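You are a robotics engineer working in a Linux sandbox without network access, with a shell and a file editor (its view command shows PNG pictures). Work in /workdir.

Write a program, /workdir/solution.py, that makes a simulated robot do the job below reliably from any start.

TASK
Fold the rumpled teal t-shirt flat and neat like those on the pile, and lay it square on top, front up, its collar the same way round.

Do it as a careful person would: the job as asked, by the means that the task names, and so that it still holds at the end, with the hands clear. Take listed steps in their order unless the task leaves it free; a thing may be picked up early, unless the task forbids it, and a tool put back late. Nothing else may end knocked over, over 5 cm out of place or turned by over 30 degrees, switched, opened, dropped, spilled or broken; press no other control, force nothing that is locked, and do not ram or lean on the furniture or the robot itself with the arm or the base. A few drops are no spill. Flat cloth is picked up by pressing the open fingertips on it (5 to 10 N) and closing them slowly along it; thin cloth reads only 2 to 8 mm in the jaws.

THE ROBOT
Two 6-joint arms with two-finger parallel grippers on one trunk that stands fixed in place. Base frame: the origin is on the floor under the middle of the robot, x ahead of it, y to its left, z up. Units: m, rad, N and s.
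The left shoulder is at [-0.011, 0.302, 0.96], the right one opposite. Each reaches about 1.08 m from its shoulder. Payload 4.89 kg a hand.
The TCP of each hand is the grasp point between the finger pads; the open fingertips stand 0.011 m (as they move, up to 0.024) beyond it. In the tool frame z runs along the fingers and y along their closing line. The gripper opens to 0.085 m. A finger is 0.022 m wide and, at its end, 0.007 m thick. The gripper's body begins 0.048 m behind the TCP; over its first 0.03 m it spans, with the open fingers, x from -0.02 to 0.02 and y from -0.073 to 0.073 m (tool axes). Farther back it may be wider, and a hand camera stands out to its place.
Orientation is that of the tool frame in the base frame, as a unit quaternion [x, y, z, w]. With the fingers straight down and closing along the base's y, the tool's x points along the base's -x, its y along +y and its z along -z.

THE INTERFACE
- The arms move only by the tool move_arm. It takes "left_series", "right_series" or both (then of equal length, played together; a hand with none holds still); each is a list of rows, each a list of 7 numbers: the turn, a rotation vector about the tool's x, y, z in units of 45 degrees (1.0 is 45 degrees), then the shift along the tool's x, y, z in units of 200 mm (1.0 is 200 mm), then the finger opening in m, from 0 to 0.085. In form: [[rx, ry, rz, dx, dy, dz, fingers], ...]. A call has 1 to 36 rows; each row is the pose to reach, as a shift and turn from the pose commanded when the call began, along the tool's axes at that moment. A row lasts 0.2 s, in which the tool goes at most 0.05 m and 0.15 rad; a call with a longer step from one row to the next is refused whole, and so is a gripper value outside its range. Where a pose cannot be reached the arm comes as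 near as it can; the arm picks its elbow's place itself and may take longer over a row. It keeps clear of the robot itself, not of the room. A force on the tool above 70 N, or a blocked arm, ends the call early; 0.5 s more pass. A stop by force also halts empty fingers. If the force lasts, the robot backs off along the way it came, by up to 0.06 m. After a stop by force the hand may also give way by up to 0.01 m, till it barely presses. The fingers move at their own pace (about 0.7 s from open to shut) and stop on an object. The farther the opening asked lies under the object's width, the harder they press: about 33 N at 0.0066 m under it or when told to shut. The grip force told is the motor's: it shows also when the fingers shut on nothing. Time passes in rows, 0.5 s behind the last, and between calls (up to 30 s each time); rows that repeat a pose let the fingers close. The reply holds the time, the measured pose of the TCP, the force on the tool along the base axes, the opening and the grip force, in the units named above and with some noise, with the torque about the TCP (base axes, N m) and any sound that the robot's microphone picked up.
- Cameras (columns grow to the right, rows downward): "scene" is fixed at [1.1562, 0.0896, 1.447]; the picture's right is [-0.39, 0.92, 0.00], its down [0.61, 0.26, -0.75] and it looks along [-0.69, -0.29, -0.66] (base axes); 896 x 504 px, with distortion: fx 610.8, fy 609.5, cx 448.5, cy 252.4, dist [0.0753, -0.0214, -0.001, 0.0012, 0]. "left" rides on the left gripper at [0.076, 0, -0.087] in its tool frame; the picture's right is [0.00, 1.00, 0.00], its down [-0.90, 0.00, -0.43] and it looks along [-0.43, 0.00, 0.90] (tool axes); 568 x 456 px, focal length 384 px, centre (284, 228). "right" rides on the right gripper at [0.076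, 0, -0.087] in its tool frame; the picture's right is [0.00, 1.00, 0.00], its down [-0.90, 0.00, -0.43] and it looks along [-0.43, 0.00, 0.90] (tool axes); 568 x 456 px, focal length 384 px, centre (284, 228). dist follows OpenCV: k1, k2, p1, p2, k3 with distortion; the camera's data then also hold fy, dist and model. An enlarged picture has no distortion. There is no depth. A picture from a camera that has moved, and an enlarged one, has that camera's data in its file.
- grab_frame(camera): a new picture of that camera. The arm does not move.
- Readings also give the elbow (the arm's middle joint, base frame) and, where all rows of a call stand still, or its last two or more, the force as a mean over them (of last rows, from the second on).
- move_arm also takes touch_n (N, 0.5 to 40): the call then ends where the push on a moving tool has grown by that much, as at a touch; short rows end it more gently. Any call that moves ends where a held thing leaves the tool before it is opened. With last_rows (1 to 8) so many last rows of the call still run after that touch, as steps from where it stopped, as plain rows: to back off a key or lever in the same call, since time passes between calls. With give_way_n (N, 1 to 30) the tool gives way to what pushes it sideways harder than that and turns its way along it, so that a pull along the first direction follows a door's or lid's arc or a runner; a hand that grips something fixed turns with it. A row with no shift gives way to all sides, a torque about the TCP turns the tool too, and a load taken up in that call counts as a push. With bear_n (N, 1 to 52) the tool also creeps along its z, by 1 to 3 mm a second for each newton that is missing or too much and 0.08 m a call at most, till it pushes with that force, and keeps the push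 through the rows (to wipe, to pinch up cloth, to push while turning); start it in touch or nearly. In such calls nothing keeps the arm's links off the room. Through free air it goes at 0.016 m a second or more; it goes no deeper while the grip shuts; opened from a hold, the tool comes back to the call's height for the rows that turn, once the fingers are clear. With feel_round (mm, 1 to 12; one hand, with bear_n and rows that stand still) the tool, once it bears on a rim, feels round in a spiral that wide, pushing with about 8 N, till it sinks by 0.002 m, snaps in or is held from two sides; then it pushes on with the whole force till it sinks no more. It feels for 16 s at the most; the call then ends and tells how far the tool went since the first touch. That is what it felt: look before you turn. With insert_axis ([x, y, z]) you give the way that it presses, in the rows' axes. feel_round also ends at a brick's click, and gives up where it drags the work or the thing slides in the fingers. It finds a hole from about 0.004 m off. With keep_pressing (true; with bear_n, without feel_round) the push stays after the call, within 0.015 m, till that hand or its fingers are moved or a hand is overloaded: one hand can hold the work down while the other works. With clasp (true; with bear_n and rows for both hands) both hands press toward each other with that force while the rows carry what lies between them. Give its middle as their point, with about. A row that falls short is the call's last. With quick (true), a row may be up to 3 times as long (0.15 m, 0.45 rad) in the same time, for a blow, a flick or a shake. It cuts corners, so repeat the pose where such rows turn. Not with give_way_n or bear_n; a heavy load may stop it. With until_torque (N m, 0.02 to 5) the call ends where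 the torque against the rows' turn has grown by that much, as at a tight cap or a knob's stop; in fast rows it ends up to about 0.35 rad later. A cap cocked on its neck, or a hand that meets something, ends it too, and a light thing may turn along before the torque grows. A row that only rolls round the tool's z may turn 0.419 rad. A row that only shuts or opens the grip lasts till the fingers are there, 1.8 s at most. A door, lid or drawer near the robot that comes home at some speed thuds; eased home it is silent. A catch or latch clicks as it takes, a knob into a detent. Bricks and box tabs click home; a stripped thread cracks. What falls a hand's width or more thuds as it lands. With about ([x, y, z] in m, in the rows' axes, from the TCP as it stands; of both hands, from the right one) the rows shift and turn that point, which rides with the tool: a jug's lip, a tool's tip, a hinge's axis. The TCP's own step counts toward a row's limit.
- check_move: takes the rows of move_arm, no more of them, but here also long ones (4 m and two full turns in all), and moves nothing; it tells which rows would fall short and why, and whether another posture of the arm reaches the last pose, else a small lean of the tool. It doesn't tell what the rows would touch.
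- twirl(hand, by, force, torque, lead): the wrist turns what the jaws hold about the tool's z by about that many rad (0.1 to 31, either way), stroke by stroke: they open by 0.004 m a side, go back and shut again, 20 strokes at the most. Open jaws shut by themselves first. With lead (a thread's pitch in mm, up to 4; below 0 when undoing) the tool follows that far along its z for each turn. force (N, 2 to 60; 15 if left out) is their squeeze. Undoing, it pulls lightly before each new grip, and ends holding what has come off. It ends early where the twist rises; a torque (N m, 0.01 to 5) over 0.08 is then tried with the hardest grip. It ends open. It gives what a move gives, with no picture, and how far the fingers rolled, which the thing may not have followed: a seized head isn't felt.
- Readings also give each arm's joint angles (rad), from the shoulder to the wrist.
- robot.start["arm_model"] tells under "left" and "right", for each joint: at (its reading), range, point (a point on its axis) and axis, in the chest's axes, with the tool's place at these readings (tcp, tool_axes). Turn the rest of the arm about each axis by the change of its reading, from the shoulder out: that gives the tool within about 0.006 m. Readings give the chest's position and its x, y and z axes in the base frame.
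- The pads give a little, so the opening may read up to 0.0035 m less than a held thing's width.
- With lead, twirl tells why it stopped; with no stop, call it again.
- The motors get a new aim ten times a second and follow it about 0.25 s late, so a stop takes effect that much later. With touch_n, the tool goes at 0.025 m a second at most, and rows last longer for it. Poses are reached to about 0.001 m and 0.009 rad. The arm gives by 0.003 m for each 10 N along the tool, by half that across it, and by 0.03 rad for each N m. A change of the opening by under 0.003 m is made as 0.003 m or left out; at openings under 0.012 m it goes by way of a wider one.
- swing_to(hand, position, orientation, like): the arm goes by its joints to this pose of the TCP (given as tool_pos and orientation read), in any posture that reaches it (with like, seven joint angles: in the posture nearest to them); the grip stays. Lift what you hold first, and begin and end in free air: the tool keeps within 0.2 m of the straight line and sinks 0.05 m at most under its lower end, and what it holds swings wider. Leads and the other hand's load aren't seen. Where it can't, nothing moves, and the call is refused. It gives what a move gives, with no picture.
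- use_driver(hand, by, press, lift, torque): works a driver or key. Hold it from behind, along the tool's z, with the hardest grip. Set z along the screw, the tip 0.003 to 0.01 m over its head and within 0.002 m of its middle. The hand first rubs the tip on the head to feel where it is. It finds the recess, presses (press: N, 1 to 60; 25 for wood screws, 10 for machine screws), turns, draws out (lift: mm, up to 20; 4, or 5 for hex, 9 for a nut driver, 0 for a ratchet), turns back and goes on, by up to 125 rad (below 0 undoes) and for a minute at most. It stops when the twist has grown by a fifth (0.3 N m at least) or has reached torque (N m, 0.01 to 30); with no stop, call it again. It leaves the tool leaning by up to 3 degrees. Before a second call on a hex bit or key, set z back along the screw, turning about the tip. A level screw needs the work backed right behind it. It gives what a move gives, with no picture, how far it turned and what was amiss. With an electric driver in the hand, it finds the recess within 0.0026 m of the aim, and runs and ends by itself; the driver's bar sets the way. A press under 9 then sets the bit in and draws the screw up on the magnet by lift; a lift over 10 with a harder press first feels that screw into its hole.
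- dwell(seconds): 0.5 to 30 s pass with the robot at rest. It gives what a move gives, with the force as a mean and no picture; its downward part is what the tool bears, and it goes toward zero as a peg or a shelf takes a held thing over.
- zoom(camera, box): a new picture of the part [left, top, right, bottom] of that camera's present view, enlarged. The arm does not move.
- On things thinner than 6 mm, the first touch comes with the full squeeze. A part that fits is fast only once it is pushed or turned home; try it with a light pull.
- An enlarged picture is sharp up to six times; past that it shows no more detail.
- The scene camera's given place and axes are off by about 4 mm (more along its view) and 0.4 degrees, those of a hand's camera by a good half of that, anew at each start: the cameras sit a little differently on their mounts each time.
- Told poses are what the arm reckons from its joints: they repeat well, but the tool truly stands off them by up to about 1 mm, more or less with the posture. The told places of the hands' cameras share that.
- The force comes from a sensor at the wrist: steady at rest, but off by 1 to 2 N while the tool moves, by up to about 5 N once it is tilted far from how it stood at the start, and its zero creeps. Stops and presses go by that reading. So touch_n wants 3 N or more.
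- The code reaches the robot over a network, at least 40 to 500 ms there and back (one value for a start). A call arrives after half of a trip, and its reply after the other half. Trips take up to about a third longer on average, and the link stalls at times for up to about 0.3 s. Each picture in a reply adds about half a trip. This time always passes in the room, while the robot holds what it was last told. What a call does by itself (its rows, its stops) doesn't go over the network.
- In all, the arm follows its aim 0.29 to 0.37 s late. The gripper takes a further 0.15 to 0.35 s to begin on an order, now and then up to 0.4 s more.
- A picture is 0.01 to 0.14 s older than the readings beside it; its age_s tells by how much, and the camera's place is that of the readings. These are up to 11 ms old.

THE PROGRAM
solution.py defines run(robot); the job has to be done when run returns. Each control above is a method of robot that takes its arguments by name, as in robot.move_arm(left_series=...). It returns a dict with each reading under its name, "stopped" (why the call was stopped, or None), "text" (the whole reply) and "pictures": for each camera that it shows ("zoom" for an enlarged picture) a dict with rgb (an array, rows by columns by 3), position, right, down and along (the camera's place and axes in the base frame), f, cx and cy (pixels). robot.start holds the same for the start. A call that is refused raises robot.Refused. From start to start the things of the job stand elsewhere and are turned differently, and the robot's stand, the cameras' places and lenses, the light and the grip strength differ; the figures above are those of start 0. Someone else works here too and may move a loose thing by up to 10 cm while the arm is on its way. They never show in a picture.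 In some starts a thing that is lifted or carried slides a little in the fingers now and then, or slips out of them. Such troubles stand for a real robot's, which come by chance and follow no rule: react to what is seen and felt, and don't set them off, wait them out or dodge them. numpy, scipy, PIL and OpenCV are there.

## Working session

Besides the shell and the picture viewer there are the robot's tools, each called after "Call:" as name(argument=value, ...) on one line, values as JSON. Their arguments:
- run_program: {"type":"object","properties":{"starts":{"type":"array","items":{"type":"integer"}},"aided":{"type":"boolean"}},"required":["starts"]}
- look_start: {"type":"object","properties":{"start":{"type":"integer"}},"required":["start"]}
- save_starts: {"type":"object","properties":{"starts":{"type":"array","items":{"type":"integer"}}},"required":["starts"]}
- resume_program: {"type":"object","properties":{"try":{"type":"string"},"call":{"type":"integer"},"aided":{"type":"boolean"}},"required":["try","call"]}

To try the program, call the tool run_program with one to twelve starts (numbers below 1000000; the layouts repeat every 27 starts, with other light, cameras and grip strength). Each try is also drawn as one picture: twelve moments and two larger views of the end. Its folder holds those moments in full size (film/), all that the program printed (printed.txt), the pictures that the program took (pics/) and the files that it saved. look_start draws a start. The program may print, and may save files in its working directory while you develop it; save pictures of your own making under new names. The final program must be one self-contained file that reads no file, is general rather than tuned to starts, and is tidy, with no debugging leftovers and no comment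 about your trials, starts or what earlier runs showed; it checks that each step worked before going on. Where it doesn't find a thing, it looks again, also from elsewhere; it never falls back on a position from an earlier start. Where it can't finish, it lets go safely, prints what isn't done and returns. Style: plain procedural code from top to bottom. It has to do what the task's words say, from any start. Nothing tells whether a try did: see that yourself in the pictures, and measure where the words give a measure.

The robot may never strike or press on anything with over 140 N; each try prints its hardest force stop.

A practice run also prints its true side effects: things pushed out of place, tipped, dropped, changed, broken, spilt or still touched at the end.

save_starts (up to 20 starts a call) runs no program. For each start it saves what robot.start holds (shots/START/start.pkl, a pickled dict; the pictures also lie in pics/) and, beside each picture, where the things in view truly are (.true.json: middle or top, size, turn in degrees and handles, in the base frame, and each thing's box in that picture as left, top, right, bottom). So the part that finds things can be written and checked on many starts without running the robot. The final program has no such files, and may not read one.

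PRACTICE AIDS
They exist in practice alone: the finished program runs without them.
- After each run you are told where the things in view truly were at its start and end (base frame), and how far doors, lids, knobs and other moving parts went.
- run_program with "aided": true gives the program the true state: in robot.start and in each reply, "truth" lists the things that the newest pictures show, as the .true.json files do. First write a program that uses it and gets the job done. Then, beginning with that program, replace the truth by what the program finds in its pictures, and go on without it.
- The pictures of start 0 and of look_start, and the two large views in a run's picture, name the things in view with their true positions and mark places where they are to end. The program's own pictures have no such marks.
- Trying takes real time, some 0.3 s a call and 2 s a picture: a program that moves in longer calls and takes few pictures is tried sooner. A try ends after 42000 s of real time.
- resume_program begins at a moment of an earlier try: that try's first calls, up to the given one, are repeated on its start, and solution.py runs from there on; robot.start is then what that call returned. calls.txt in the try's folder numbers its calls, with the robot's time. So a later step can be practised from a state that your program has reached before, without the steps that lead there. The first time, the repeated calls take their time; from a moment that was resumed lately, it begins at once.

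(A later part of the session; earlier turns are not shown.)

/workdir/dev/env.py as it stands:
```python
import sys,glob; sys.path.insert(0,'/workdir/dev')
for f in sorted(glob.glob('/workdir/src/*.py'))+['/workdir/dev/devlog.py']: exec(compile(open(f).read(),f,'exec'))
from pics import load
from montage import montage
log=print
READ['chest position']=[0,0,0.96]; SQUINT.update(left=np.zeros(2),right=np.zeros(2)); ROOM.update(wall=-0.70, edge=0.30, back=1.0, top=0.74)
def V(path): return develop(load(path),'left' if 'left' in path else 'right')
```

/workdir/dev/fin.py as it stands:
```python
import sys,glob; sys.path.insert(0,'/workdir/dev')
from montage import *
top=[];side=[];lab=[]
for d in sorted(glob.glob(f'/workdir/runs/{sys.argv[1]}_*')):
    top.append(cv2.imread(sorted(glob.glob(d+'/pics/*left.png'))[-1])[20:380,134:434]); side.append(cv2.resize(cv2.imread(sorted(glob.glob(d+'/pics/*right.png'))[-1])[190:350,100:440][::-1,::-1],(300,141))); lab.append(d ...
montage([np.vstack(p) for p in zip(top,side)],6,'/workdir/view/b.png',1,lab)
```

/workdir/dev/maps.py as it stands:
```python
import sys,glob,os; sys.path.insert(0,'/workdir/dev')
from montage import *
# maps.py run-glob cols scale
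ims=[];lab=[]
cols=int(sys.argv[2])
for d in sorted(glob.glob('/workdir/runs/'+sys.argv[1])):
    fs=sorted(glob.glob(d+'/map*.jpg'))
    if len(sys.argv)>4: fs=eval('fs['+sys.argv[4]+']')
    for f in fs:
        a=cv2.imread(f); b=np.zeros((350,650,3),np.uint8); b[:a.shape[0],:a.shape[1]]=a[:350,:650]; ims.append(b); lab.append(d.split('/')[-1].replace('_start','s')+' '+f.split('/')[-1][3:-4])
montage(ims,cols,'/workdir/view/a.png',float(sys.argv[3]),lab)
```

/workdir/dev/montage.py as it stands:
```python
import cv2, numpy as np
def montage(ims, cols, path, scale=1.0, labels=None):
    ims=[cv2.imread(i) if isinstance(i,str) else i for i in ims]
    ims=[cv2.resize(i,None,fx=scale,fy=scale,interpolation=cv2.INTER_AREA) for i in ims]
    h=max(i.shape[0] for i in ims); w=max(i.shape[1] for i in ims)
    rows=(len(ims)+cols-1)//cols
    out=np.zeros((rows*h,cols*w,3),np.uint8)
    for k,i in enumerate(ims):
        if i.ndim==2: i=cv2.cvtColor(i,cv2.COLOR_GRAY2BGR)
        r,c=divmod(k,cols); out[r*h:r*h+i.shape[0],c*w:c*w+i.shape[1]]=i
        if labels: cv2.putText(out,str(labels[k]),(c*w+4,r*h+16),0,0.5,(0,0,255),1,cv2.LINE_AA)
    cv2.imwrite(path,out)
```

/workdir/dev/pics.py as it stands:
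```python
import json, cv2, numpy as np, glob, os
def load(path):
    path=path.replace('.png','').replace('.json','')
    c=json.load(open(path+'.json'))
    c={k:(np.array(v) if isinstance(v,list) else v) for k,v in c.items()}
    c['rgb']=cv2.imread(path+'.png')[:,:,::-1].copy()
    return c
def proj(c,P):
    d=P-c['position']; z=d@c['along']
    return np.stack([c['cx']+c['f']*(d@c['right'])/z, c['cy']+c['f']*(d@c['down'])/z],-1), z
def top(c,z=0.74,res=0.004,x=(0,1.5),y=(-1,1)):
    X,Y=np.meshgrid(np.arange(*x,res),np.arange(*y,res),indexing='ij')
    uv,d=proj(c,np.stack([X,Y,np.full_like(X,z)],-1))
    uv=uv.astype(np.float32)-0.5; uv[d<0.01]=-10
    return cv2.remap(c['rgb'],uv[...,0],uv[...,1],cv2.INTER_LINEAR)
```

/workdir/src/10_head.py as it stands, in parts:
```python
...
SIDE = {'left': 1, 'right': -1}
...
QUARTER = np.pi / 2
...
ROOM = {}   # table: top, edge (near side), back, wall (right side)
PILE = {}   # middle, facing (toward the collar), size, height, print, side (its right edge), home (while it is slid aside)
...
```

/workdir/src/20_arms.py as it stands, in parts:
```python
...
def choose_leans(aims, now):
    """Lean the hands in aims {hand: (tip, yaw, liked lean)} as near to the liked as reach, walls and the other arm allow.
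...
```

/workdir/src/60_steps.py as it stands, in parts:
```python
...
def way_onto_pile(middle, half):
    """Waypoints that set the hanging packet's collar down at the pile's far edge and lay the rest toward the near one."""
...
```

Call:
run_program(starts=[7,12,24,18,21,22,1,3,6,13,14,19], aided=true)

```text
start 7: the program ran to its end; ended at 536 s after 257 calls; force stops 0; side effects: none; picture: runs/036_start7/film.png
truly, at the start (base frame, m): rumpled teal t-shirt middle [0.403, -0.271, 0.783], its own corners (two of the hem, then the upper outer ends) [[0.284, -0.215, 0.745], [0.43, -0.27, 0.747], [0.273, -0.34, 0.742], [0.352, -0.183, 0.741]], the middle of its top edge [0.516, -0.357, 0.746], 14% lying open
truly, at the end (base frame, m): rumpled teal t-shirt middle [0.701, -0.147, 0.752], its own corners (two of the hem, then the upper outer ends) [[0.763, 0.203, 0.749], [0.768, 0.235, 0.743], [0.512, -0.22, 0.743], [0.553, -0.294, 0.742]], the middle of its top edge [0.764, -0.489, 0.755], 37% lying open; folded teal t-shirt middle [0.404, 0.49, 0.769], turned -88.0 degrees; folded teal t-shirt middle [0.419, 0.498, 0.749], turned -90.0 degrees
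Trying again: the cloth lies out of reach
Trying again: the end of the shirt was not seen
Not done: the shirt is not folded on the pile: the shirt would not lie flat and folded.

start 12: the program ran to its end; ended at 185 s after 95 calls; force stops 0; side effects: none; picture: runs/036_start12/film.png
truly, at the start (base frame, m): rumpled teal t-shirt middle [0.454, -0.183, 0.783], its own corners (two of the hem, then the upper outer ends) [[0.322, -0.197, 0.745], [0.476, -0.168, 0.747], [0.378, -0.309, 0.742], [0.364, -0.133, 0.741]], the middle of its top edge [0.595, -0.199, 0.746], 14% lying open
truly, at the end (base frame, m): rumpled teal t-shirt middle [0.383, 0.491, 0.792], its own corners (two of the hem, then the upper outer ends) [[0.502, 0.59, 0.787], [0.514, 0.389, 0.785], [0.473, 0.498, 0.808], [0.462, 0.498, 0.792]], the middle of its top edge [0.565, 0.473, 0.781], 31% lying open; folded teal t-shirt middle [0.413, 0.486, 0.769], turned -89.0 degrees; folded teal t-shirt middle [0.43, 0.491, 0.749], turned -91.0 degrees; red foil praline middle [0.289, 0.888, 0.757], turned 90.0 degrees; red foil praline middle [0.351, 0.888, 0.757], turned 90.0 degrees; chocolate platter middle [0.32, 0.975, 0.743], turned -90.0 degrees
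Trying again: an arm fell short of its aim
Trying again: an arm fell short of its aim
Trying again: an arm fell short of its aim
Not tidied up: an arm fell short of its aim
Not done: the shirt is not folded on the pile: the shirt would not lie flat and folded.

start 24: the program ran to its end; ended at 363 s after 171 calls; force stops 0; side effects: none; picture: runs/036_start24/film.png
truly, at the start (base frame, m): rumpled teal t-shirt middle [0.378, -0.287, 0.783], its own corners (two of the hem, then the upper outer ends) [[0.251, -0.322, 0.745], [0.398, -0.268, 0.747], [0.325, -0.423, 0.742], [0.281, -0.253, 0.741]], the middle of its top edge [0.52, -0.278, 0.746], 14% lying open
truly, at the end (base frame, m): rumpled teal t-shirt middle [0.625, -0.085, 0.747], its own corners (two of the hem, then the upper outer ends) [[0.474, -0.131, 0.749], [0.773, -0.469, 0.755], [0.354, -0.251, 0.741], [0.713, 0.2, 0.77]], the middle of its top edge [0.442, 0.093, 0.742], 60% lying open; folded teal t-shirt middle [0.413, 0.486, 0.769], turned -89.0 degrees; folded teal t-shirt middle [0.431, 0.491, 0.749], turned -91.0 degrees
Not done: the shirt is not folded on the pile: the shirt would not lie flat and folded.

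start 18: the program ran to its end; ended at 135 s after 65 calls; force stops 0; side effects: shirt is still touched; picture: runs/036_start18/film.png
truly, at the start (base frame, m): rumpled teal t-shirt middle [0.803, -0.201, 0.783], its own corners (two of the hem, then the upper outer ends) [[0.677, -0.159, 0.745], [0.829, -0.196, 0.747], [0.682, -0.284, 0.742], [0.741, -0.119, 0.741]], the middle of its top edge [0.925, -0.273, 0.746], 14% lying open
truly, at the end (base frame, m): rumpled teal t-shirt middle [0.905, -0.142, 0.744], its own corners (two of the hem, then the upper outer ends) [[0.742, 0.229, 0.742], [0.968, 0.202, 0.752], [0.856, -0.343, 0.75], [0.601, -0.303, 0.745]], the middle of its top edge [0.95, -0.45, 0.742], 73% lying open; folded teal t-shirt middle [0.814, 0.486, 0.769], turned -89.0 degrees; folded teal t-shirt middle [0.831, 0.491, 0.749], turned -91.0 degrees

start 21: the program ran to its end; ended at 191 s after 102 calls; force stops 0; side effects: none; picture: runs/036_start21/film.png
truly, at the start (base frame, m): rumpled teal t-shirt middle [0.798, -0.27, 0.783], its own corners (two of the hem, then the upper outer ends) [[0.67, -0.237, 0.745], [0.824, -0.263, 0.747], [0.684, -0.362, 0.742], [0.73, -0.192, 0.741]], the middle of its top edge [0.925, -0.332, 0.746], 14% lying open
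truly, at the end (base frame, m): rumpled teal t-shirt middle [0.79, 0.489, 0.792], its own corners (two of the hem, then the upper outer ends) [[0.936, 0.565, 0.787], [0.933, 0.383, 0.789], [0.889, 0.497, 0.8], [0.877, 0.498, 0.787]], the middle of its top edge [0.966, 0.485, 0.781], 29% lying open
The shirt lies folded on the pile.

start 22: the program ran to its end; ended at 139 s after 65 calls; force stops 0; side effects: shirt is still touched; picture: runs/036_start22/film.png
truly, at the start (base frame, m): rumpled teal t-shirt middle [0.805, -0.181, 0.783], its own corners (two of the hem, then the upper outer ends) [[0.684, -0.129, 0.745], [0.832, -0.179, 0.747], [0.677, -0.254, 0.742], [0.751, -0.094, 0.741]], the middle of its top edge [0.921, -0.264, 0.746], 14% lying open
truly, at the end (base frame, m): rumpled teal t-shirt middle [0.906, -0.133, 0.745], its own corners (two of the hem, then the upper outer ends) [[0.73, 0.235, 0.742], [1.004, 0.166, 0.745], [0.864, -0.328, 0.748], [0.6, -0.301, 0.742]], the middle of its top edge [0.946, -0.436, 0.742], 74% lying open; folded teal t-shirt middle [0.813, 0.486, 0.769], turned -89.0 degrees; folded teal t-shirt middle [0.83, 0.491, 0.749], turned -91.0 degrees

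start 1: the program ran to its end; ended at 153 s after 65 calls; force stops 0; side effects: shirt is still touched; picture: runs/036_start1/film.png
truly, at the start (base frame, m): rumpled teal t-shirt middle [0.752, -0.239, 0.783], its own corners (two of the hem, then the upper outer ends) [[0.622, -0.264, 0.745], [0.773, -0.222, 0.747], [0.687, -0.371, 0.742], [0.658, -0.197, 0.741]], the middle of its top edge [0.894, -0.242, 0.746], 14% lying open
truly, at the end (base frame, m): rumpled teal t-shirt middle [0.901, -0.143, 0.744], its own corners (two of the hem, then the upper outer ends) [[0.733, 0.232, 0.742], [0.962, 0.204, 0.755], [0.853, -0.343, 0.749], [0.596, -0.303, 0.745]], the middle of its top edge [0.939, -0.448, 0.742], 73% lying open; folded teal t-shirt middle [0.814, 0.486, 0.769], turned -89.0 degrees; folded teal t-shirt middle [0.831, 0.491, 0.749], turned -91.0 degrees

start 3: the program ran to its end; ended at 199 s after 106 calls; force stops 0; side effects: none; picture: runs/036_start3/film.png
truly, at the start (base frame, m): rumpled teal t-shirt middle [0.518, -0.379, 0.783], its own corners (two of the hem, then the upper outer ends) [[0.389, -0.349, 0.745], [0.544, -0.372, 0.747], [0.405, -0.473, 0.742], [0.449, -0.303, 0.741]], the middle of its top edge [0.647, -0.439, 0.746], 14% lying open
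truly, at the end (base frame, m): rumpled teal t-shirt middle [0.493, 0.391, 0.792], its own corners (two of the hem, then the upper outer ends) [[0.643, 0.472, 0.783], [0.647, 0.284, 0.788], [0.576, 0.424, 0.799], [0.563, 0.347, 0.788]], the middle of its top edge [0.668, 0.395, 0.781], 28% lying open; folded teal t-shirt middle [0.513, 0.386, 0.769], turned -89.0 degrees; folded teal t-shirt middle [0.531, 0.391, 0.749], turned -91.0 degrees; red foil praline middle [0.451, 0.788, 0.757], turned 90.0 degrees
The shirt lies folded on the pile.

start 6: the program ran to its end; ended at 214 s after 112 calls; force stops 0; side effects: none; picture: runs/036_start6/film.png
truly, at the start (base frame, m): rumpled teal t-shirt middle [0.776, -0.24, 0.783], its own corners (two of the hem, then the upper outer ends) [[0.644, -0.253, 0.745], [0.798, -0.225, 0.747], [0.699, -0.365, 0.742], [0.686, -0.19, 0.741]], the middle of its top edge [0.917, -0.256, 0.746], 14% lying open
truly, at the end (base frame, m): rumpled teal t-shirt middle [0.753, 0.435, 0.792], its own corners (two of the hem, then the upper outer ends) [[0.886, 0.538, 0.783], [0.902, 0.334, 0.793], [0.861, 0.41, 0.792], [0.836, 0.444, 0.791]], the middle of its top edge [0.93, 0.434, 0.781], 30% lying open; folded teal t-shirt middle [0.762, 0.433, 0.769], turned -87.0 degrees
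The shirt lies folded on the pile.

start 13: the program ran to its end; ended at 233 s after 114 calls; force stops 0; side effects: none; picture: runs/036_start13/film.png
truly, at the start (base frame, m): rumpled teal t-shirt middle [0.543, -0.272, 0.783], its own corners (two of the hem, then the upper outer ends) [[0.411, -0.283, 0.745], [0.566, -0.257, 0.747], [0.465, -0.396, 0.742], [0.454, -0.221, 0.741]], the middle of its top edge [0.684, -0.29, 0.746], 14% lying open
truly, at the end (base frame, m): rumpled teal t-shirt middle [0.55, 0.489, 0.793], its own corners (two of the hem, then the upper outer ends) [[0.673, 0.596, 0.784], [0.708, 0.388, 0.788], [0.652, 0.506, 0.794], [0.643, 0.501, 0.785]], the middle of its top edge [0.726, 0.488, 0.781], 29% lying open; folded teal t-shirt middle [0.564, 0.484, 0.769], turned -87.0 degrees; folded teal t-shirt middle [0.58, 0.487, 0.749], turned -90.0 degrees
The shirt lies folded on the pile.

start 14: the program ran to its end; ended at 144 s after 65 calls; force stops 0; side effects: shirt is still touched; picture: runs/036_start14/film.png
truly, at the start (base frame, m): rumpled teal t-shirt middle [0.652, -0.314, 0.783], its own corners (two of the hem, then the upper outer ends) [[0.52, -0.323, 0.745], [0.675, -0.299, 0.747], [0.572, -0.437, 0.742], [0.564, -0.261, 0.741]], the middle of its top edge [0.793, -0.334, 0.746], 14% lying open
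truly, at the end (base frame, m): rumpled teal t-shirt middle [0.769, -0.167, 0.744], its own corners (two of the hem, then the upper outer ends) [[0.6, 0.204, 0.742], [0.841, 0.186, 0.759], [0.731, -0.365, 0.753], [0.465, -0.332, 0.741]], the middle of its top edge [0.811, -0.468, 0.742], 74% lying open; folded teal t-shirt middle [0.613, 0.436, 0.769], turned -89.0 degrees; folded teal t-shirt middle [0.631, 0.441, 0.749], turned -91.0 degrees

start 19: the program ran to its end; ended at 125 s after 65 calls; force stops 0; side effects: shirt is still touched; picture: runs/036_start19/film.png
truly, at the start (base frame, m): rumpled teal t-shirt middle [0.475, -0.305, 0.783], its own corners (two of the hem, then the upper outer ends) [[0.346, -0.278, 0.745], [0.501, -0.297, 0.747], [0.365, -0.402, 0.742], [0.405, -0.23, 0.741]], the middle of its top edge [0.606, -0.362, 0.746], 14% lying open
truly, at the end (base frame, m): rumpled teal t-shirt middle [0.625, -0.172, 0.744], its own corners (two of the hem, then the upper outer ends) [[0.455, 0.198, 0.742], [0.698, 0.181, 0.76], [0.585, -0.37, 0.753], [0.346, -0.324, 0.741]], the middle of its top edge [0.671, -0.475, 0.742], 73% lying open; folded teal t-shirt middle [0.463, 0.436, 0.769], turned -89.0 degrees; folded teal t-shirt middle [0.481, 0.441, 0.749], turned -91.0 degrees
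```

```bash
cd /workdir; dev/sum 036 'variant|SHORT|STOP|TROUB|MISF|strain|far edge|strip|packet|shift|stacked|back \[|print off|FAULT|span' | cut -c1-190; python3 dev/maps.py '036_start[27]*' 4 0.68 '1:' ; 
```

```text
--- 036_start1
0.0] variant 7 1799013557.4651859
103.4] span .71 1.15
--- 036_start12
0.0] variant 0 1799013536.9703925
51.4] span .71 1.65
103.3] far edge 1.575 half .109 bulge .008
119.7] strip [.676 -.121] 1.571 [.684 .266] .91 width .252 taper -.024
140.5] packet [.676 -.276] 1.597 [.358 .278] .88
143.8] shift .0
168.8] SHORT right: row 1 (row 1: the arm would meet the other arm; short by .035 m and .157 rad)']
168.8] TROUBLE an arm fell short of its aim
171.5] SHORT right: row 1 (row 1: the arm would meet the other arm; short by .057 m and .122 rad)']
173.3] SHORT right: row 1 (row 1: the arm would meet the other arm; short by .048 m and .192 rad)']
173.3] TROUBLE an arm fell short of its aim
176.4] SHORT right: row 1 (row 1: the arm would meet the other arm; short by .057 m and .122 rad)']
178.2] SHORT right: row 1 (row 1: the arm would meet the other arm; short by .044 m and .192 rad)']
178.2] TROUBLE an arm fell short of its aim
181.2] SHORT left: row 1 (row 1: the arm would meet the other arm; short by .018 m and .0 rad)', 'right hand out of reach, approached as far as the arm can: row 1 (row 1: the arm would meet 
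183.4] SHORT left: row 1 (row 1: the arm would meet the other arm; short by .02 m and .0 rad)', 'right hand out of reach, approached as far as the arm can: row 1 (row 1: the arm would meet t
185.2] SHORT right: row 1 (row 1: the arm would meet the other arm; short by .044 m and .175 rad)']
--- 036_start13
0.0] variant 2 1799013537.3296568
48.3] span .71 1.3
97.5] far edge 1.578 half .13 bulge .008
117.5] strip [.76 -.119] 1.571 [.684 .27] .91 width .255 taper -.04
137.2] packet [.757 -.278] 1.562 [.347 .273] .9
141.0] shift .04
178.8] stacked [.369 .317] .8514585268030518 (([-.189, .178]), [[-133, -136, -140, -146, -150, -150], [141, 146, 155, 161, 165, 165]])
198.0] stacked [.366 .299] .8852977293362928 (([-.188, .176]), [[-133, -136, -140, -142, -142, -140], [141, 145, 150, 155, 155, 151]])
207.0] stacked [.366 .295] .8895797582552186 (([-.188, .176]), [[-133, -136, -140, -144, -144, -142], [141, 143, 149, 149, 150, 148]])
215.6] stacked [.367 .294] .8896256556382068 (([-.188, .176]), [[-133, -136, -140, -144, -144, -140], [141, 143, 148, 148, 148, 147]])
215.6] print off [.002 -.007]
222.9] back [-.004 .] .048
222.9] FAULT None
--- 036_start14
0.0] variant 11 1799013558.599069
95.3] span .71 2.0
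--- 036_start18
0.0] variant 10 1799013558.578641
88.6] span .71 1.9
--- 036_start19
0.0] variant 9 1799013558.3239188
81.4] span .71 1.05
--- 036_start21
0.0] variant 5 1799013537.870494
41.8] span .71 .55
89.3] far edge 1.578 half .122 bulge .015
104.4] strip [.764 -.126] 1.561 [.688 .265] .91 width .252 taper -.031
123.7] packet [.762 -.287] 1.54 [.354 .267] .89
126.1] shift .32
161.0] stacked [.356 .304] .8775317859254879 (([-.181, .177]), [[-138, -144, -147, -151, -151, -151], [137, 134, 139, 144, 148, 148]])
172.9] stacked [.358 .298] .8794758351767837 (([-.181, .177]), [[-138, -142, -143, -141, -143, -147], [137, 134, 139, 143, 147, 148]])
172.9] print off [.005 -.002]
181.1] back [-.006 .003] .0
181.1] FAULT None
--- 036_start22
0.0] variant 8 1799013558.0614793
92.7] span .71 1.2999999999999998
--- 036_start24
0.0] variant 6 1799013556.3708608
88.1] span .71 1.6
154.0] span .71 1.5499999999999998
219.2] span .71 .8999999999999999
280.1] span .71 1.85
346.2] span .71 1.1
--- 036_start3
0.0] variant 3 1799013537.5535975
51.6] span .71 1.6
98.5] far edge 1.555 half .127 bulge .007
112.5] strip [.714 -.15] 1.529 [.68 .266] .91 width .252 taper -.023
134.7] packet [.706 -.301] 1.481 [.345 .267] .91
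137.1] shift .0
161.7] stacked [.359 .303] .8740677900417254 (([-.186, .173]), [[-133, -132, -139, -143, -146, -149], [136, 140, 144, 149, 152, 152]])
181.7] stacked [.359 .29] .8995224729961734 (([-.184, .173]), [[-133, -132, -137, -140, -140, -141], [138, 140, 142, 147, 147, 146]])
189.4] stacked [.36 .289] .8956933802902485 (([-.184, .175]), [[-133, -132, -137, -140, -140, -141], [138, 140, 143, 145, 146, 146]])
189.4] print off [-.003 .001]
189.4] FAULT None
--- 036_start6
0.0] variant 1 1799013537.2285743
44.8] span .71 1.05
94.0] far edge 1.586 half .131 bulge .008
109.7] strip [.75 -.147] 1.571 [.684 .274] .92 width .261 taper -.027
129.5] packet [.748 -.308] 1.571 [.346 .278] .9
132.0] shift .2
164.3] stacked [.363 .324] .8559127484763127 (([-.178, .184]), [[-138, -146, -152, -156, -164, -166], [139, 143, 148, 153, 155, 155]])
182.7] stacked [.362 .313] .8707676552106469 (([-.177, .184]), [[-138, -146, -152, -154, -160, -162], [139, 143, 147, 148, 148, 149]])
189.8] stacked [.363 .303] .8899786083356234 (([-.177, .184]), [[-138, -146, -150, -152, -153, -152], [139, 143, 147, 148, 149, 149]])
196.6] stacked [.363 .303] .8902668956982654 (([-.177, .184]), [[-137, -144, -150, -150, -152, -152], [140, 143, 147, 148, 148, 149]])
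196.6] print off [.01 -.008]
204.3] back [.005 -.005] .026
204.3] FAULT None
--- 036_start7
0.0] variant 4 1799013537.5866241
33.1] TROUBLE the cloth lies out of reach
57.5] span .71 1.25
109.5] far edge 1.575 half .12 bulge .007
125.5] strip [.673 -.109] 1.55 [.685 .26] .9 width .245 taper -.033
147.2] packet [.671 -.272] 1.549 [.344 .267] .9
149.8] shift .0
180.5] stacked [.371 .322] .8613626839446521 (([-.213, .162]), [[-132, -141, -146, -146, -146, -129], [156, 165, 170, 174, 177, 175]])
200.3] stacked [.369 .305] .8805951910740927 (([-.211, .162]), [[-130, -132, -132, -134, -135, -131], [154, 160, 163, 161, 169, 169]])
209.5] stacked [.369 .304] .8812296239845567 (([-.209, .162]), [[-130, -132, -130, -134, -135, -131], [154, 160, 159, 160, 169, 169]])
218.8] stacked [.371 .304] .8753351875653066 (([-.211, .162]), [[-132, -132, -130, -134, -135, -133], [154, 160, 159, 160, 169, 169]])
218.8] print off [-.028 .011]
218.8] FAULT the shirt stands out over the pile
285.4] TROUBLE the end of the shirt was not seen
351.5] span .71 .8500000000000001
518.2] span .71 1.6
```

```bash
cd /workdir && python3 dev/maps.py '036_start24' 4 0.68 '1:'; cp view/a.png view/c.png; python3 dev/maps.py '036_start7' 5 0.55 '1:'; sed -i "s/for d in sorted(glob.glob(f'\/workdir\/runs\/{sys.argv\[1\]}_\*')):/for d in [d for d in sorted(glob.glob(f'\/workdir\/runs\/{sys.argv[1]}_*')) if 'stacked' in open(d+'\/log.txt').read()]:/" dev/fin.py; python3 dev/fin.py 036; dev/lg 036_start12 150 172 330; dev/lg 036_start7 149 182 230
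```

```text
150.4] move 1 r [.791 -.121 .749] ln[-.05 .] off[0 2 6]7 F[1.2, 2.6, 11.5] w.0064 l [.565 -.114 .749] ln[. -.01] off[0 0 7]13 F[-.3, -.2, 12.9] w.0071 
158.6] move 36 l [.6 .603 1.176] ln[. -.] off[0 1 -1]4 F[-.3, -.8, -.4] w.0064 r [.6 .375 1.177] ln[.28 .57] off[-2 1 0]8 F[.1, .3, -2.8] w.0055 
159.8] move 1 l [.6 .603 1.176] ln[. -.] off[0 1 -1]4 F[-.4, -.8, -.2] w.0064 r [.599 .375 1.177] ln[.28 .57] off[-2 1 0]8 F[.2, .0, -2.6] w.0055 
163.9] move 16 l [.258 .6 .8] ln[-.57 .32] off[2 1 0]8 F[2.6, -1.3, 3.5] w.0064 r [.256 .371 .802] ln[-.28 .32] off[-2 -1 2]1 F[1.4, .8, 1.3] w.0055 
165.7] move 1 l [.257 .6 .799] ln[-.57 .32] off[1 1 -1]6 F[.4, -.6, 2.7] w.0361 r [.256 .371 .802] ln[-.27 .32] off[-2 -1 2]2 F[.8, -.3, .4] w.0347 
167.6] move 5 l [.223 .6 .807] ln[-.86 .74] off[3 2 0]17 F[5.1, -.7, 7.6] w.0357 r [.219 .37 .807] ln[-.29 .9] off[-2 -1 1]5 F[1.4, -1.8, -1.1] w.0347 
168.8] move 9 q l [.22 .6 .851] ln[-1. .85] off[11 -19 -204]1872 F[1.5, -2.0, .2] w.0352 r [.219 .37 .818] ln[-.34 .89] off[-275 554 -281]1776 F[1.7, -1.7, -1.1] w.0347 ['right hand out of reach, approached as far as the arm can: row 1 (row 1: the arm would meet the other arm; short by .035 m and .157 rad)']
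168.8] TROUBLE an arm fell short of its aim
170.4] move 1 l [.22 .6 .851] ln[-1.01 .85] off[0 0 0]3 F[1.7, -2.2, .6] w.0504 r [.219 .37 .818] ln[-.34 .89] off[0 0 0]3 F[1.8, -1.9, -1.4] w.0497 
171.5] move 3 q l [.22 .6 .898] ln[-1.03 .87] off[0 0 -91]60 F[1.4, -1.8, 1.0] w.0504 r [.219 .371 .819] ln[-.34 .89] off[-3 -5 -174]360 F[1.8, -1.5, -1.1] w.0497 ['right hand out of reach, approached as far as the arm can: row 1 (row 1: the arm would meet the other arm; short by .057 m and .122 rad)']
171.5] === stage 3 False
149.8] move 5 q l [.443 .49 1.188] ln[-.42 -.] off[-1 2 -2]6 F[1.0, .2, -.3] w.0851 
149.8] pile [.411 .488] .018 [.353 .276]
149.8] shift .0
149.8] pinch [.562 -.118 -.022 -.022] [.789 -.12 -.022 -.097] .005
153.0] move 10 q r [.789 -.12 .745] ln[-.06 .] off[1 0 3]4 F[.2, -.2, 5.3] w.0504 l [.561 -.119 .746] ln[.01 -.01] off[0 -1 4]12 F[.5, -.6, 8.3] w.0507 
155.7] move 1 r [.79 -.12 .748] ln[-.06 .01] off[1 0 5]1 F[.5, -.2, 7.9] w.0059 l [.563 -.119 .75] ln[.01 -.01] off[2 -1 7]15 F[3.1, .1, 11.7] w.0064 
164.0] move 36 l [.598 .607 1.175] ln[-. -.] off[0 1 -2]3 F[.5, -1.1, -.9] w.0059 r [.602 .377 1.178] ln[.34 .53] off[0 0 1]7 F[-.6, 1.6, .0] w.0048 
165.0] move 1 l [.597 .607 1.175] ln[-. -.] off[0 1 -2]3 F[.1, -1.2, -.9] w.0059 r [.602 .376 1.178] ln[.34 .53] off[1 0 1]6 F[-.4, 1.5, .0] w.0048 
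170.0] move 16 l [.255 .6 .799] ln[-.57 .3] off[0 0 -1]3 F[2.0, -.1, 1.9] w.0056 r [.259 .371 .801] ln[-.29 .29] off[0 1 1]8 F[1.8, .7, 1.0] w.0048 
172.5] move 1 l [.254 .599 .799] ln[-.57 .3] off[0 0 -1]3 F[-.6, 1.1, 1.9] w.0361 r [.259 .372 .801] ln[-.29 .28] off[1 1 1]6 F[.8, .0, .2] w.0347 
174.4] move 5 l [.219 .599 .807] ln[-.87 .72] off[2 0 0]7 F[4.0, 1.1, 6.5] w.0356 r [.222 .371 .808] ln[-.29 .91] off[1 1 1]3 F[1.0, .9, 1.1] w.0347 
177.1] move 9 q l [.219 .6 1.039] ln[-.17 -.16] off[0 1 -1]4 F[.8, -.3, .0] w.0356 r [.5 -.2 1.09] ln[-. .01] off[0 0 0]11 F[.1, .0, .1] w.0347 
179.0] move 5 q l [.444 .489 1.188] ln[-.43 -.] off[0 1 -2]4 F[1.3, .6, -.3] w.0851 
180.5] move 2 q l [.438 .501 1.207] ln[-.47 -.] off[-1 1 -1]3 F[1.4, .3, -.2] w.0851 
180.5] stacked [.371 .322] .8613626839446521 (([-.213, .162]), [[-132, -141, -146, -146, -146, -129], [156, 165, 170, 174, 177, 175]])
```

View /workdir/view/c.png

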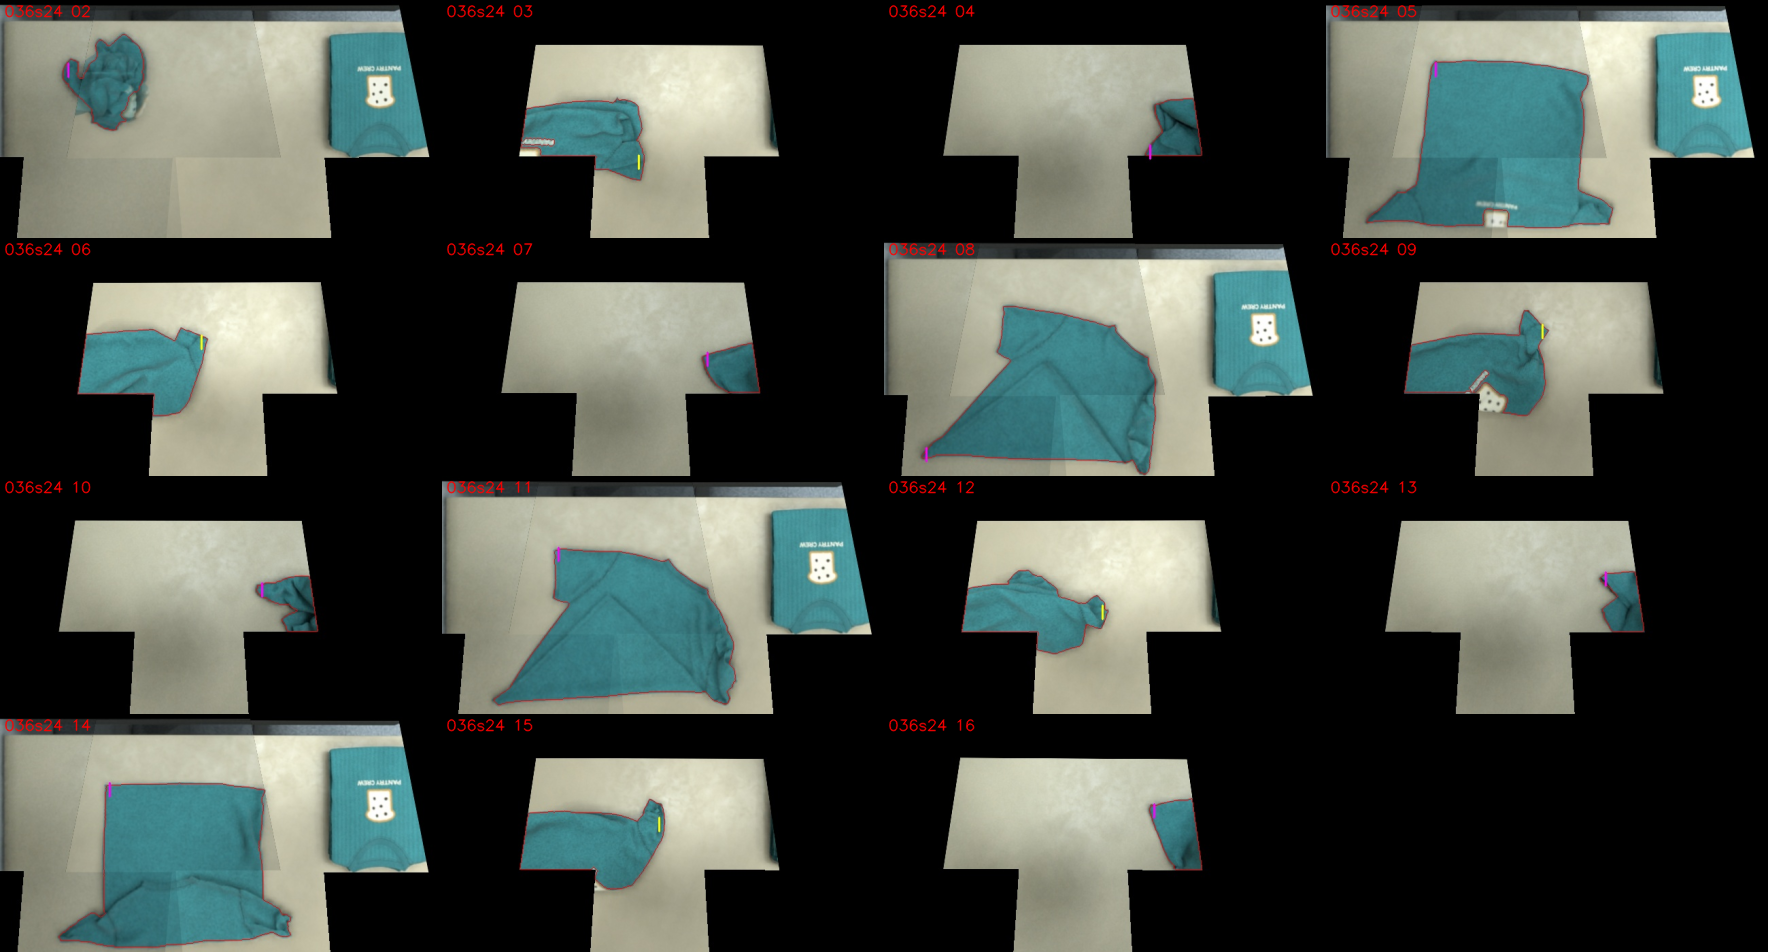

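View /workdir/view/a.png

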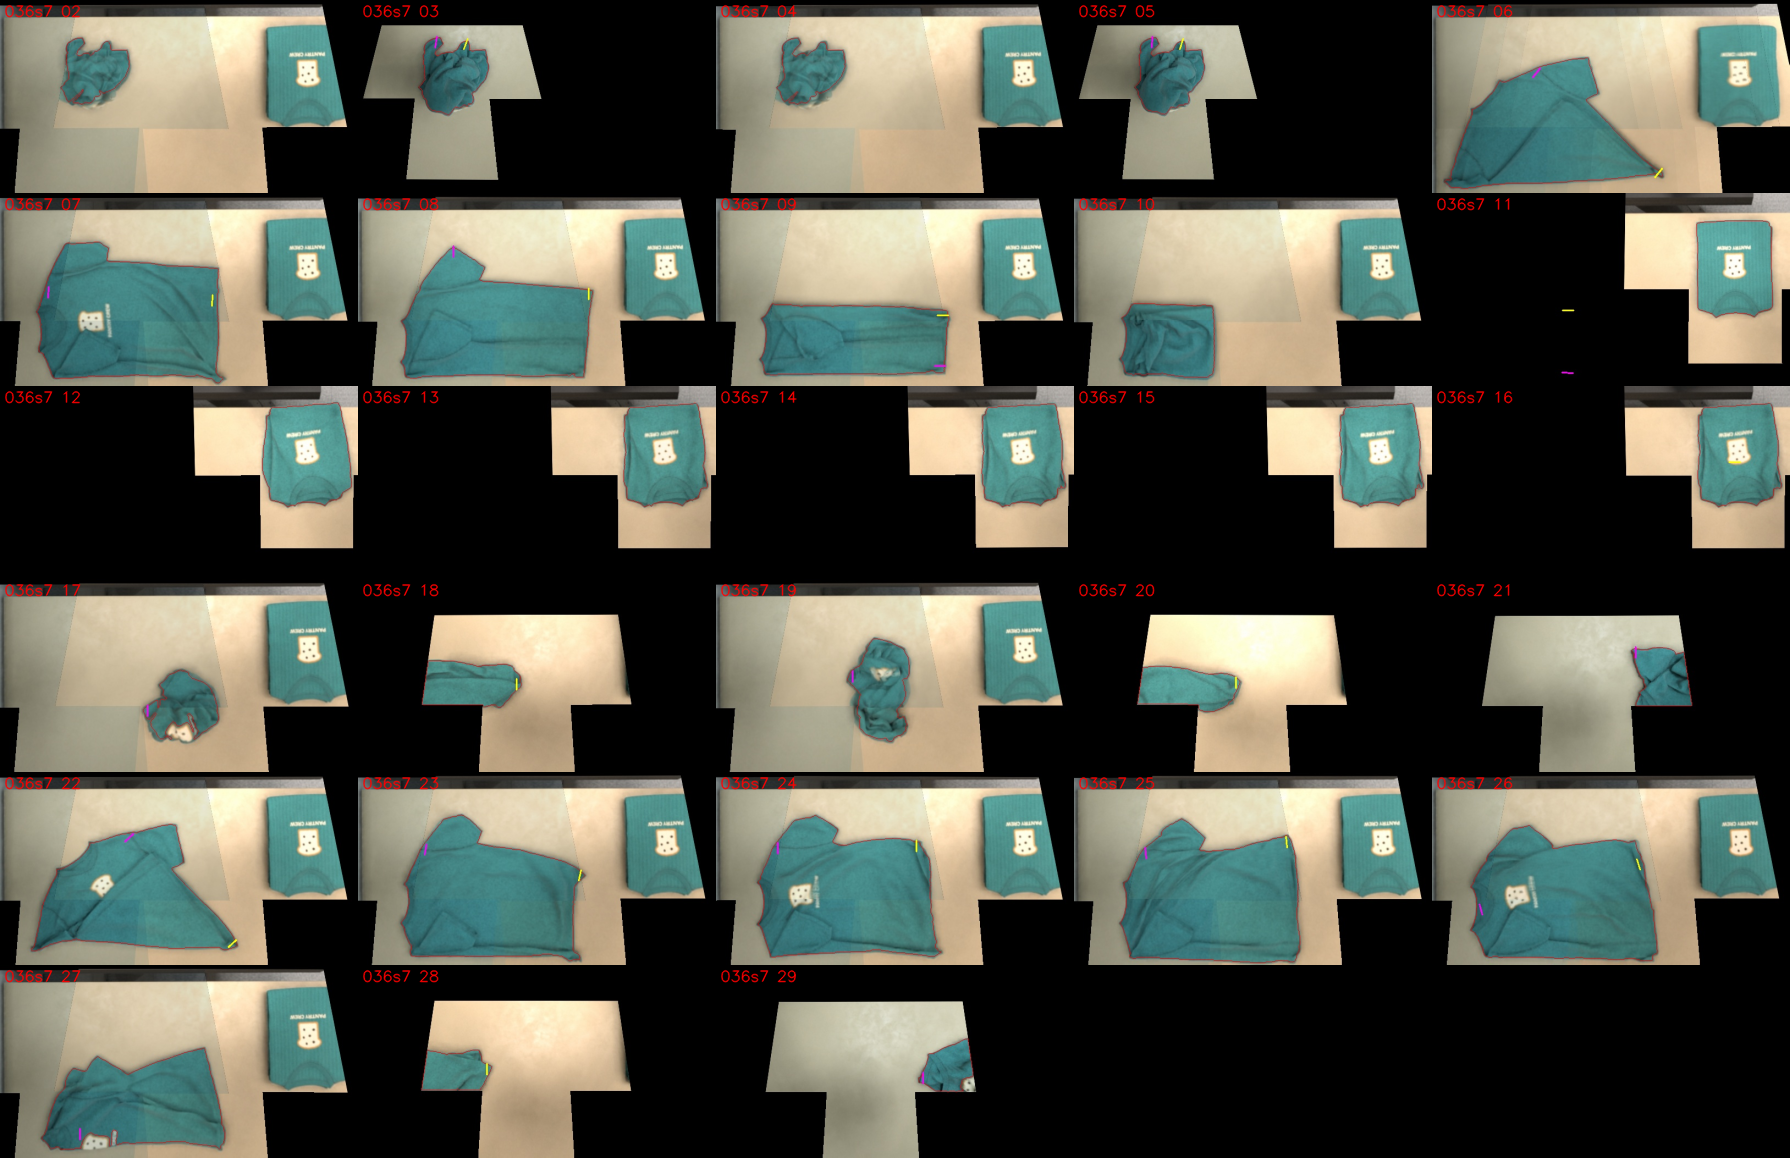

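View /workdir/view/b.png

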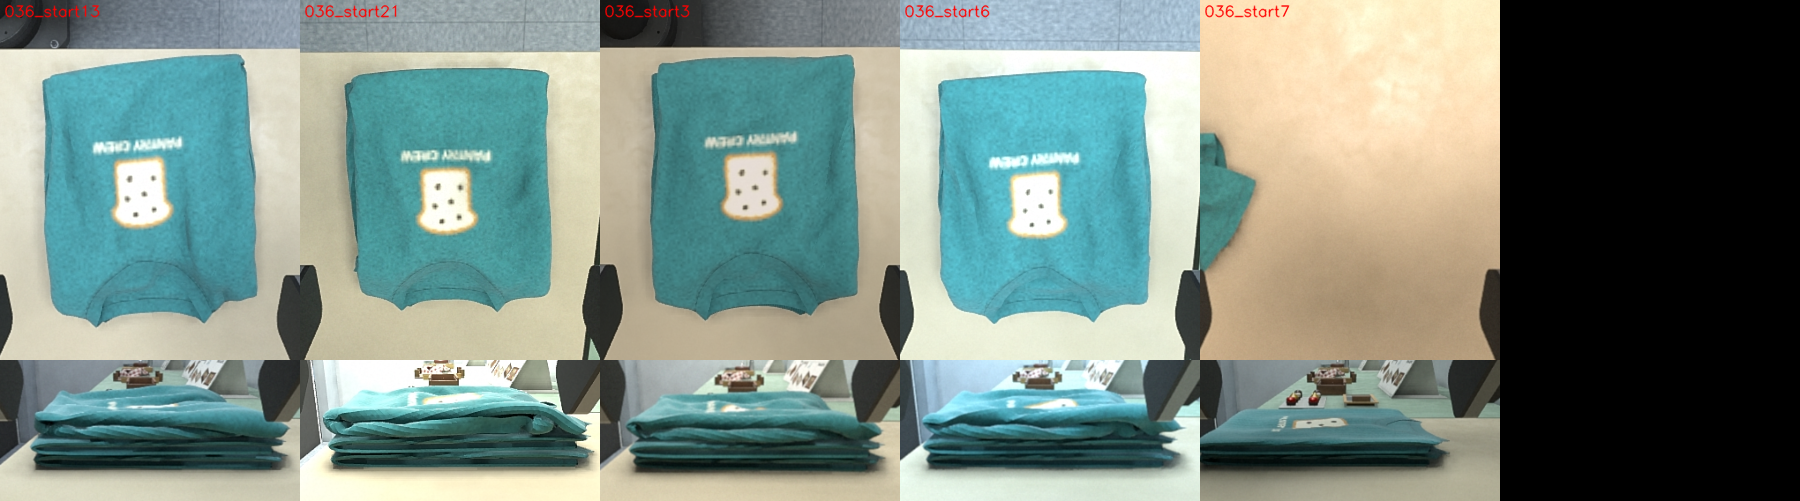

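```bash
cd /workdir && grep -h 'near half' runs/03[456]*/log.txt | awk '{print $(NF-2), $(NF-1), $(NF-3)}' | sort | uniq | tail -14; grep 'near half' runs/036_start7/log.txt; grep collar runs/036_start24/log.txt; cat > /tmp/t.py <<'E'
exec(open('/workdir/dev/env.py').read())
for xe,y in (0.2,0.487),(0.2,0.387),(0.25,0.437),(0.25,0.487),(0.3,0.387),(0.3,0.487),(0.35,0.487),(0.4,0.437),(0.4,0.387):
    ROOM.update(edge=xe,back=xe+0.68,wall=y-1.085); PILE.update(middle=np.array([xe+0.21,y]),facing=0.015,size=np.array([0.352,0.277]),height=0.039)
    now={h:(np.array([0.6,0.4+0.11*s,1.2]),-QUARTER,np.zeros(2)) for h,s in SIDE.items()}
    out=[]
    for w in way_onto_pile(PILE['middle'],0.108):
        now,f=choose_leans(w,now); out.append(f"{now['left'][2].round(2)}{now['right'][2].round(2)}{f:.3f}")
    print(xe,y,*out[3:])
E
python3 /tmp/t.py; grep -h "room" runs/*/log.txt runs/*/printed.txt 2>/dev/null | wc -l; for d in runs/*; do s=${d##*start}; l=$(grep -h -m1 "room {" $d/log.txt 2>/dev/null | grep -o "'wall.*}" ); [ -n "$l" ] && echo "$((s%27)) $l"; done | sort -n -u -k1,1
```

```text
0.0046 0.0013 1.53
0.005 0.0015 1.57
0.0051 0.0006 1.56
0.0051 0.0012 1.54
0.0051 0.0017 1.56
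0.0052 0.0012 1.51
0.0053 0.0009 1.56
0.0062 0.0022 1.81
0.0064 0.0012 1.57
0.0081 0.002 1.88
0.0084 0.0074 1.82
0.0095 0.0011 1.4
0.0109 0.0013 1.36
0.011 0.0023 1.88
[  806   90.5]    near half 1.56 0.0041 0.0017 1.0
[ 1084  109.5]    near half 1.49 0.0031 0.0009 0.98
[ 3864  380.5]    near half 1.36 0.0109 0.0013 0.96
[ 4001  400.0]    near half 1.88 0.011 0.0023 0.98
[ 4178  422.2]    near half 1.81 0.0062 0.0022 0.99
[ 4299  440.8]    near half 1.88 0.0081 0.002 0.98
[ 4408  459.3]    near half 1.82 0.0084 0.0074 0.78
[ 4408  459.3]    near half 1.82 0.0084 0.0074 0.78
[   28   25.5]    collar 1 [ 0.331 -0.379] 0.88 0.0058
[   28   25.5]    collar -1 [ 0.457 -0.229] -2.06 0.0051
[ 1353   96.8]    collar 1 [ 0.778 -0.217] 0.14 0.0059
[ 1353   96.8]    collar -1 [ 0.782 -0.09 ] 2.75 0.0048
[ 2290  162.7]    collar 1 [ 0.363 -0.009] -0.37 0.0042
[ 2290  162.7]    collar -1 [ 0.744 -0.444] -2.46 0.006
[ 2956  227.8]    collar 1 [ 0.355 -0.023] -0.29 0.0038
[ 2956  227.8]    collar -1 [0.771 0.169] -0.26 0.0059
[ 3588  288.8]    collar 1 [0.738 0.197] 2.1 0.0032
[ 3588  288.8]    collar -1 [0.423 0.139] 1.42 0.0048
0.2 0.487 [-0.29  0.27][-0.08  0.44]0.000 [-0.69  0.47][-0.17  0.6 ]0.001 [-0.89  0.81][-0.25  1.01]0.000
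0.2 0.387 [-0.39  0.16][0.2  0.04]0.000 [-0.59  0.77][0.28 0.43]0.000 [-0.75  0.86][0.08 0.41]0.000
0.25 0.437 [-0.24  0.04][0.23 0.16]0.000 [-0.38  0.23][0.08 0.2 ]0.000 [-0.58  0.43][-0.01  0.32]0.000
0.25 0.487 [-0.04 -0.  ][0.06 0.16]0.000 [-0.13 -0.08][-0.14  0.14]0.000 [-0.39  0.07][-0.34  0.05]0.000
0.3 0.387 [ 0.15 -0.11][0.4  0.01]0.000 [-0.19  0.13][0.34 0.08]0.000 [-0.33  0.27][0.27 0.16]0.000
0.3 0.487 [0.21 0.06][0.2  0.04]0.000 [ 0.24 -0.3 ][0.07 0.11]0.000 [ 0.03 -0.21][-0.13  0.09]0.000
0.35 0.487 [0.39 0.  ][0.36 0.01]0.000 [ 0.31 -0.23][0.27 0.17]0.000 [ 0.06 -0.03][0.2  0.26]0.000
0.4 0.437 [0.4  0.01][0.4  0.01]0.000 [ 0.27 -0.07][0.45 0.02]0.000 [0.03 0.01][0.38 0.03]0.000
0.4 0.387 [0.4  0.01][0.4  0.01]0.000 [ 0.22 -0.1 ][0.5  0.01]0.000 [ 0.11 -0.11][0.5  0.01]0.000
45
0 'wall': -0.9, 'back': 1.4480000000000013, 'edge': 0.5940000000000005} {'height': 0.031034799635694, 'middle': array([0.808, 0.485]), 'side': 0.344}
1 'wall': -0.594, 'back': 1.29, 'edge': 0.598}
2 'wall': -0.5939999999999998, 'back': 1.4480000000000013, 'edge': 0.44600000000000034} {'height': 0.03290453306305818, 'middle': array([0.663, 0.486]), 'side': 0.346}
3 'wall': -0.6959999999999998, 'back': 0.9900000000000009, 'edge': 0.2960000000000002} {'height': 0.033093780011914764, 'middle': array([0.506, 0.388]), 'side': 0.2480000000000001}
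4 'wall': -0.5919999999999997, 'back': 1.4480000000000013, 'edge': 0.3980000000000003} {'height': 0.023840104561195785, 'middle': array([0.607, 0.484]), 'side': 0.346}
6 'wall': -0.6479999999999998, 'back': 1.4480000000000013, 'edge': 0.5440000000000005} {'height': 0.02579523491355018, 'middle': array([0.757, 0.431]), 'side': 0.2919999999999999}
7 'wall': -0.5919999999999997, 'back': 0.8780000000000008, 'edge': 0.19400000000000012} {'height': 0.024769131723635374, 'middle': array([0.407, 0.49 ]), 'side': 0.35}
9 'wall': -0.592, 'back': 0.99, 'edge': 0.298}
10 'wall': -0.646, 'back': 1.19, 'edge': 0.494}
11 'wall': -0.646, 'back': 1.094, 'edge': 0.398}
12 'wall': -0.594, 'back': 0.896, 'edge': 0.198}
13 'wall': -0.592, 'back': 1.044, 'edge': 0.344}
14 'wall': -0.648, 'back': 1.082, 'edge': 0.394}
18 'wall': -0.594, 'back': 1.29, 'edge': 0.598}
19 'wall': -0.644, 'back': 0.922, 'edge': 0.246}
21 'wall': -0.596, 'back': 1.282, 'edge': 0.594}
22 'wall': -0.594, 'back': 1.286, 'edge': 0.598}
24 'wall': -0.594, 'back': 0.876, 'edge': 0.196}
```

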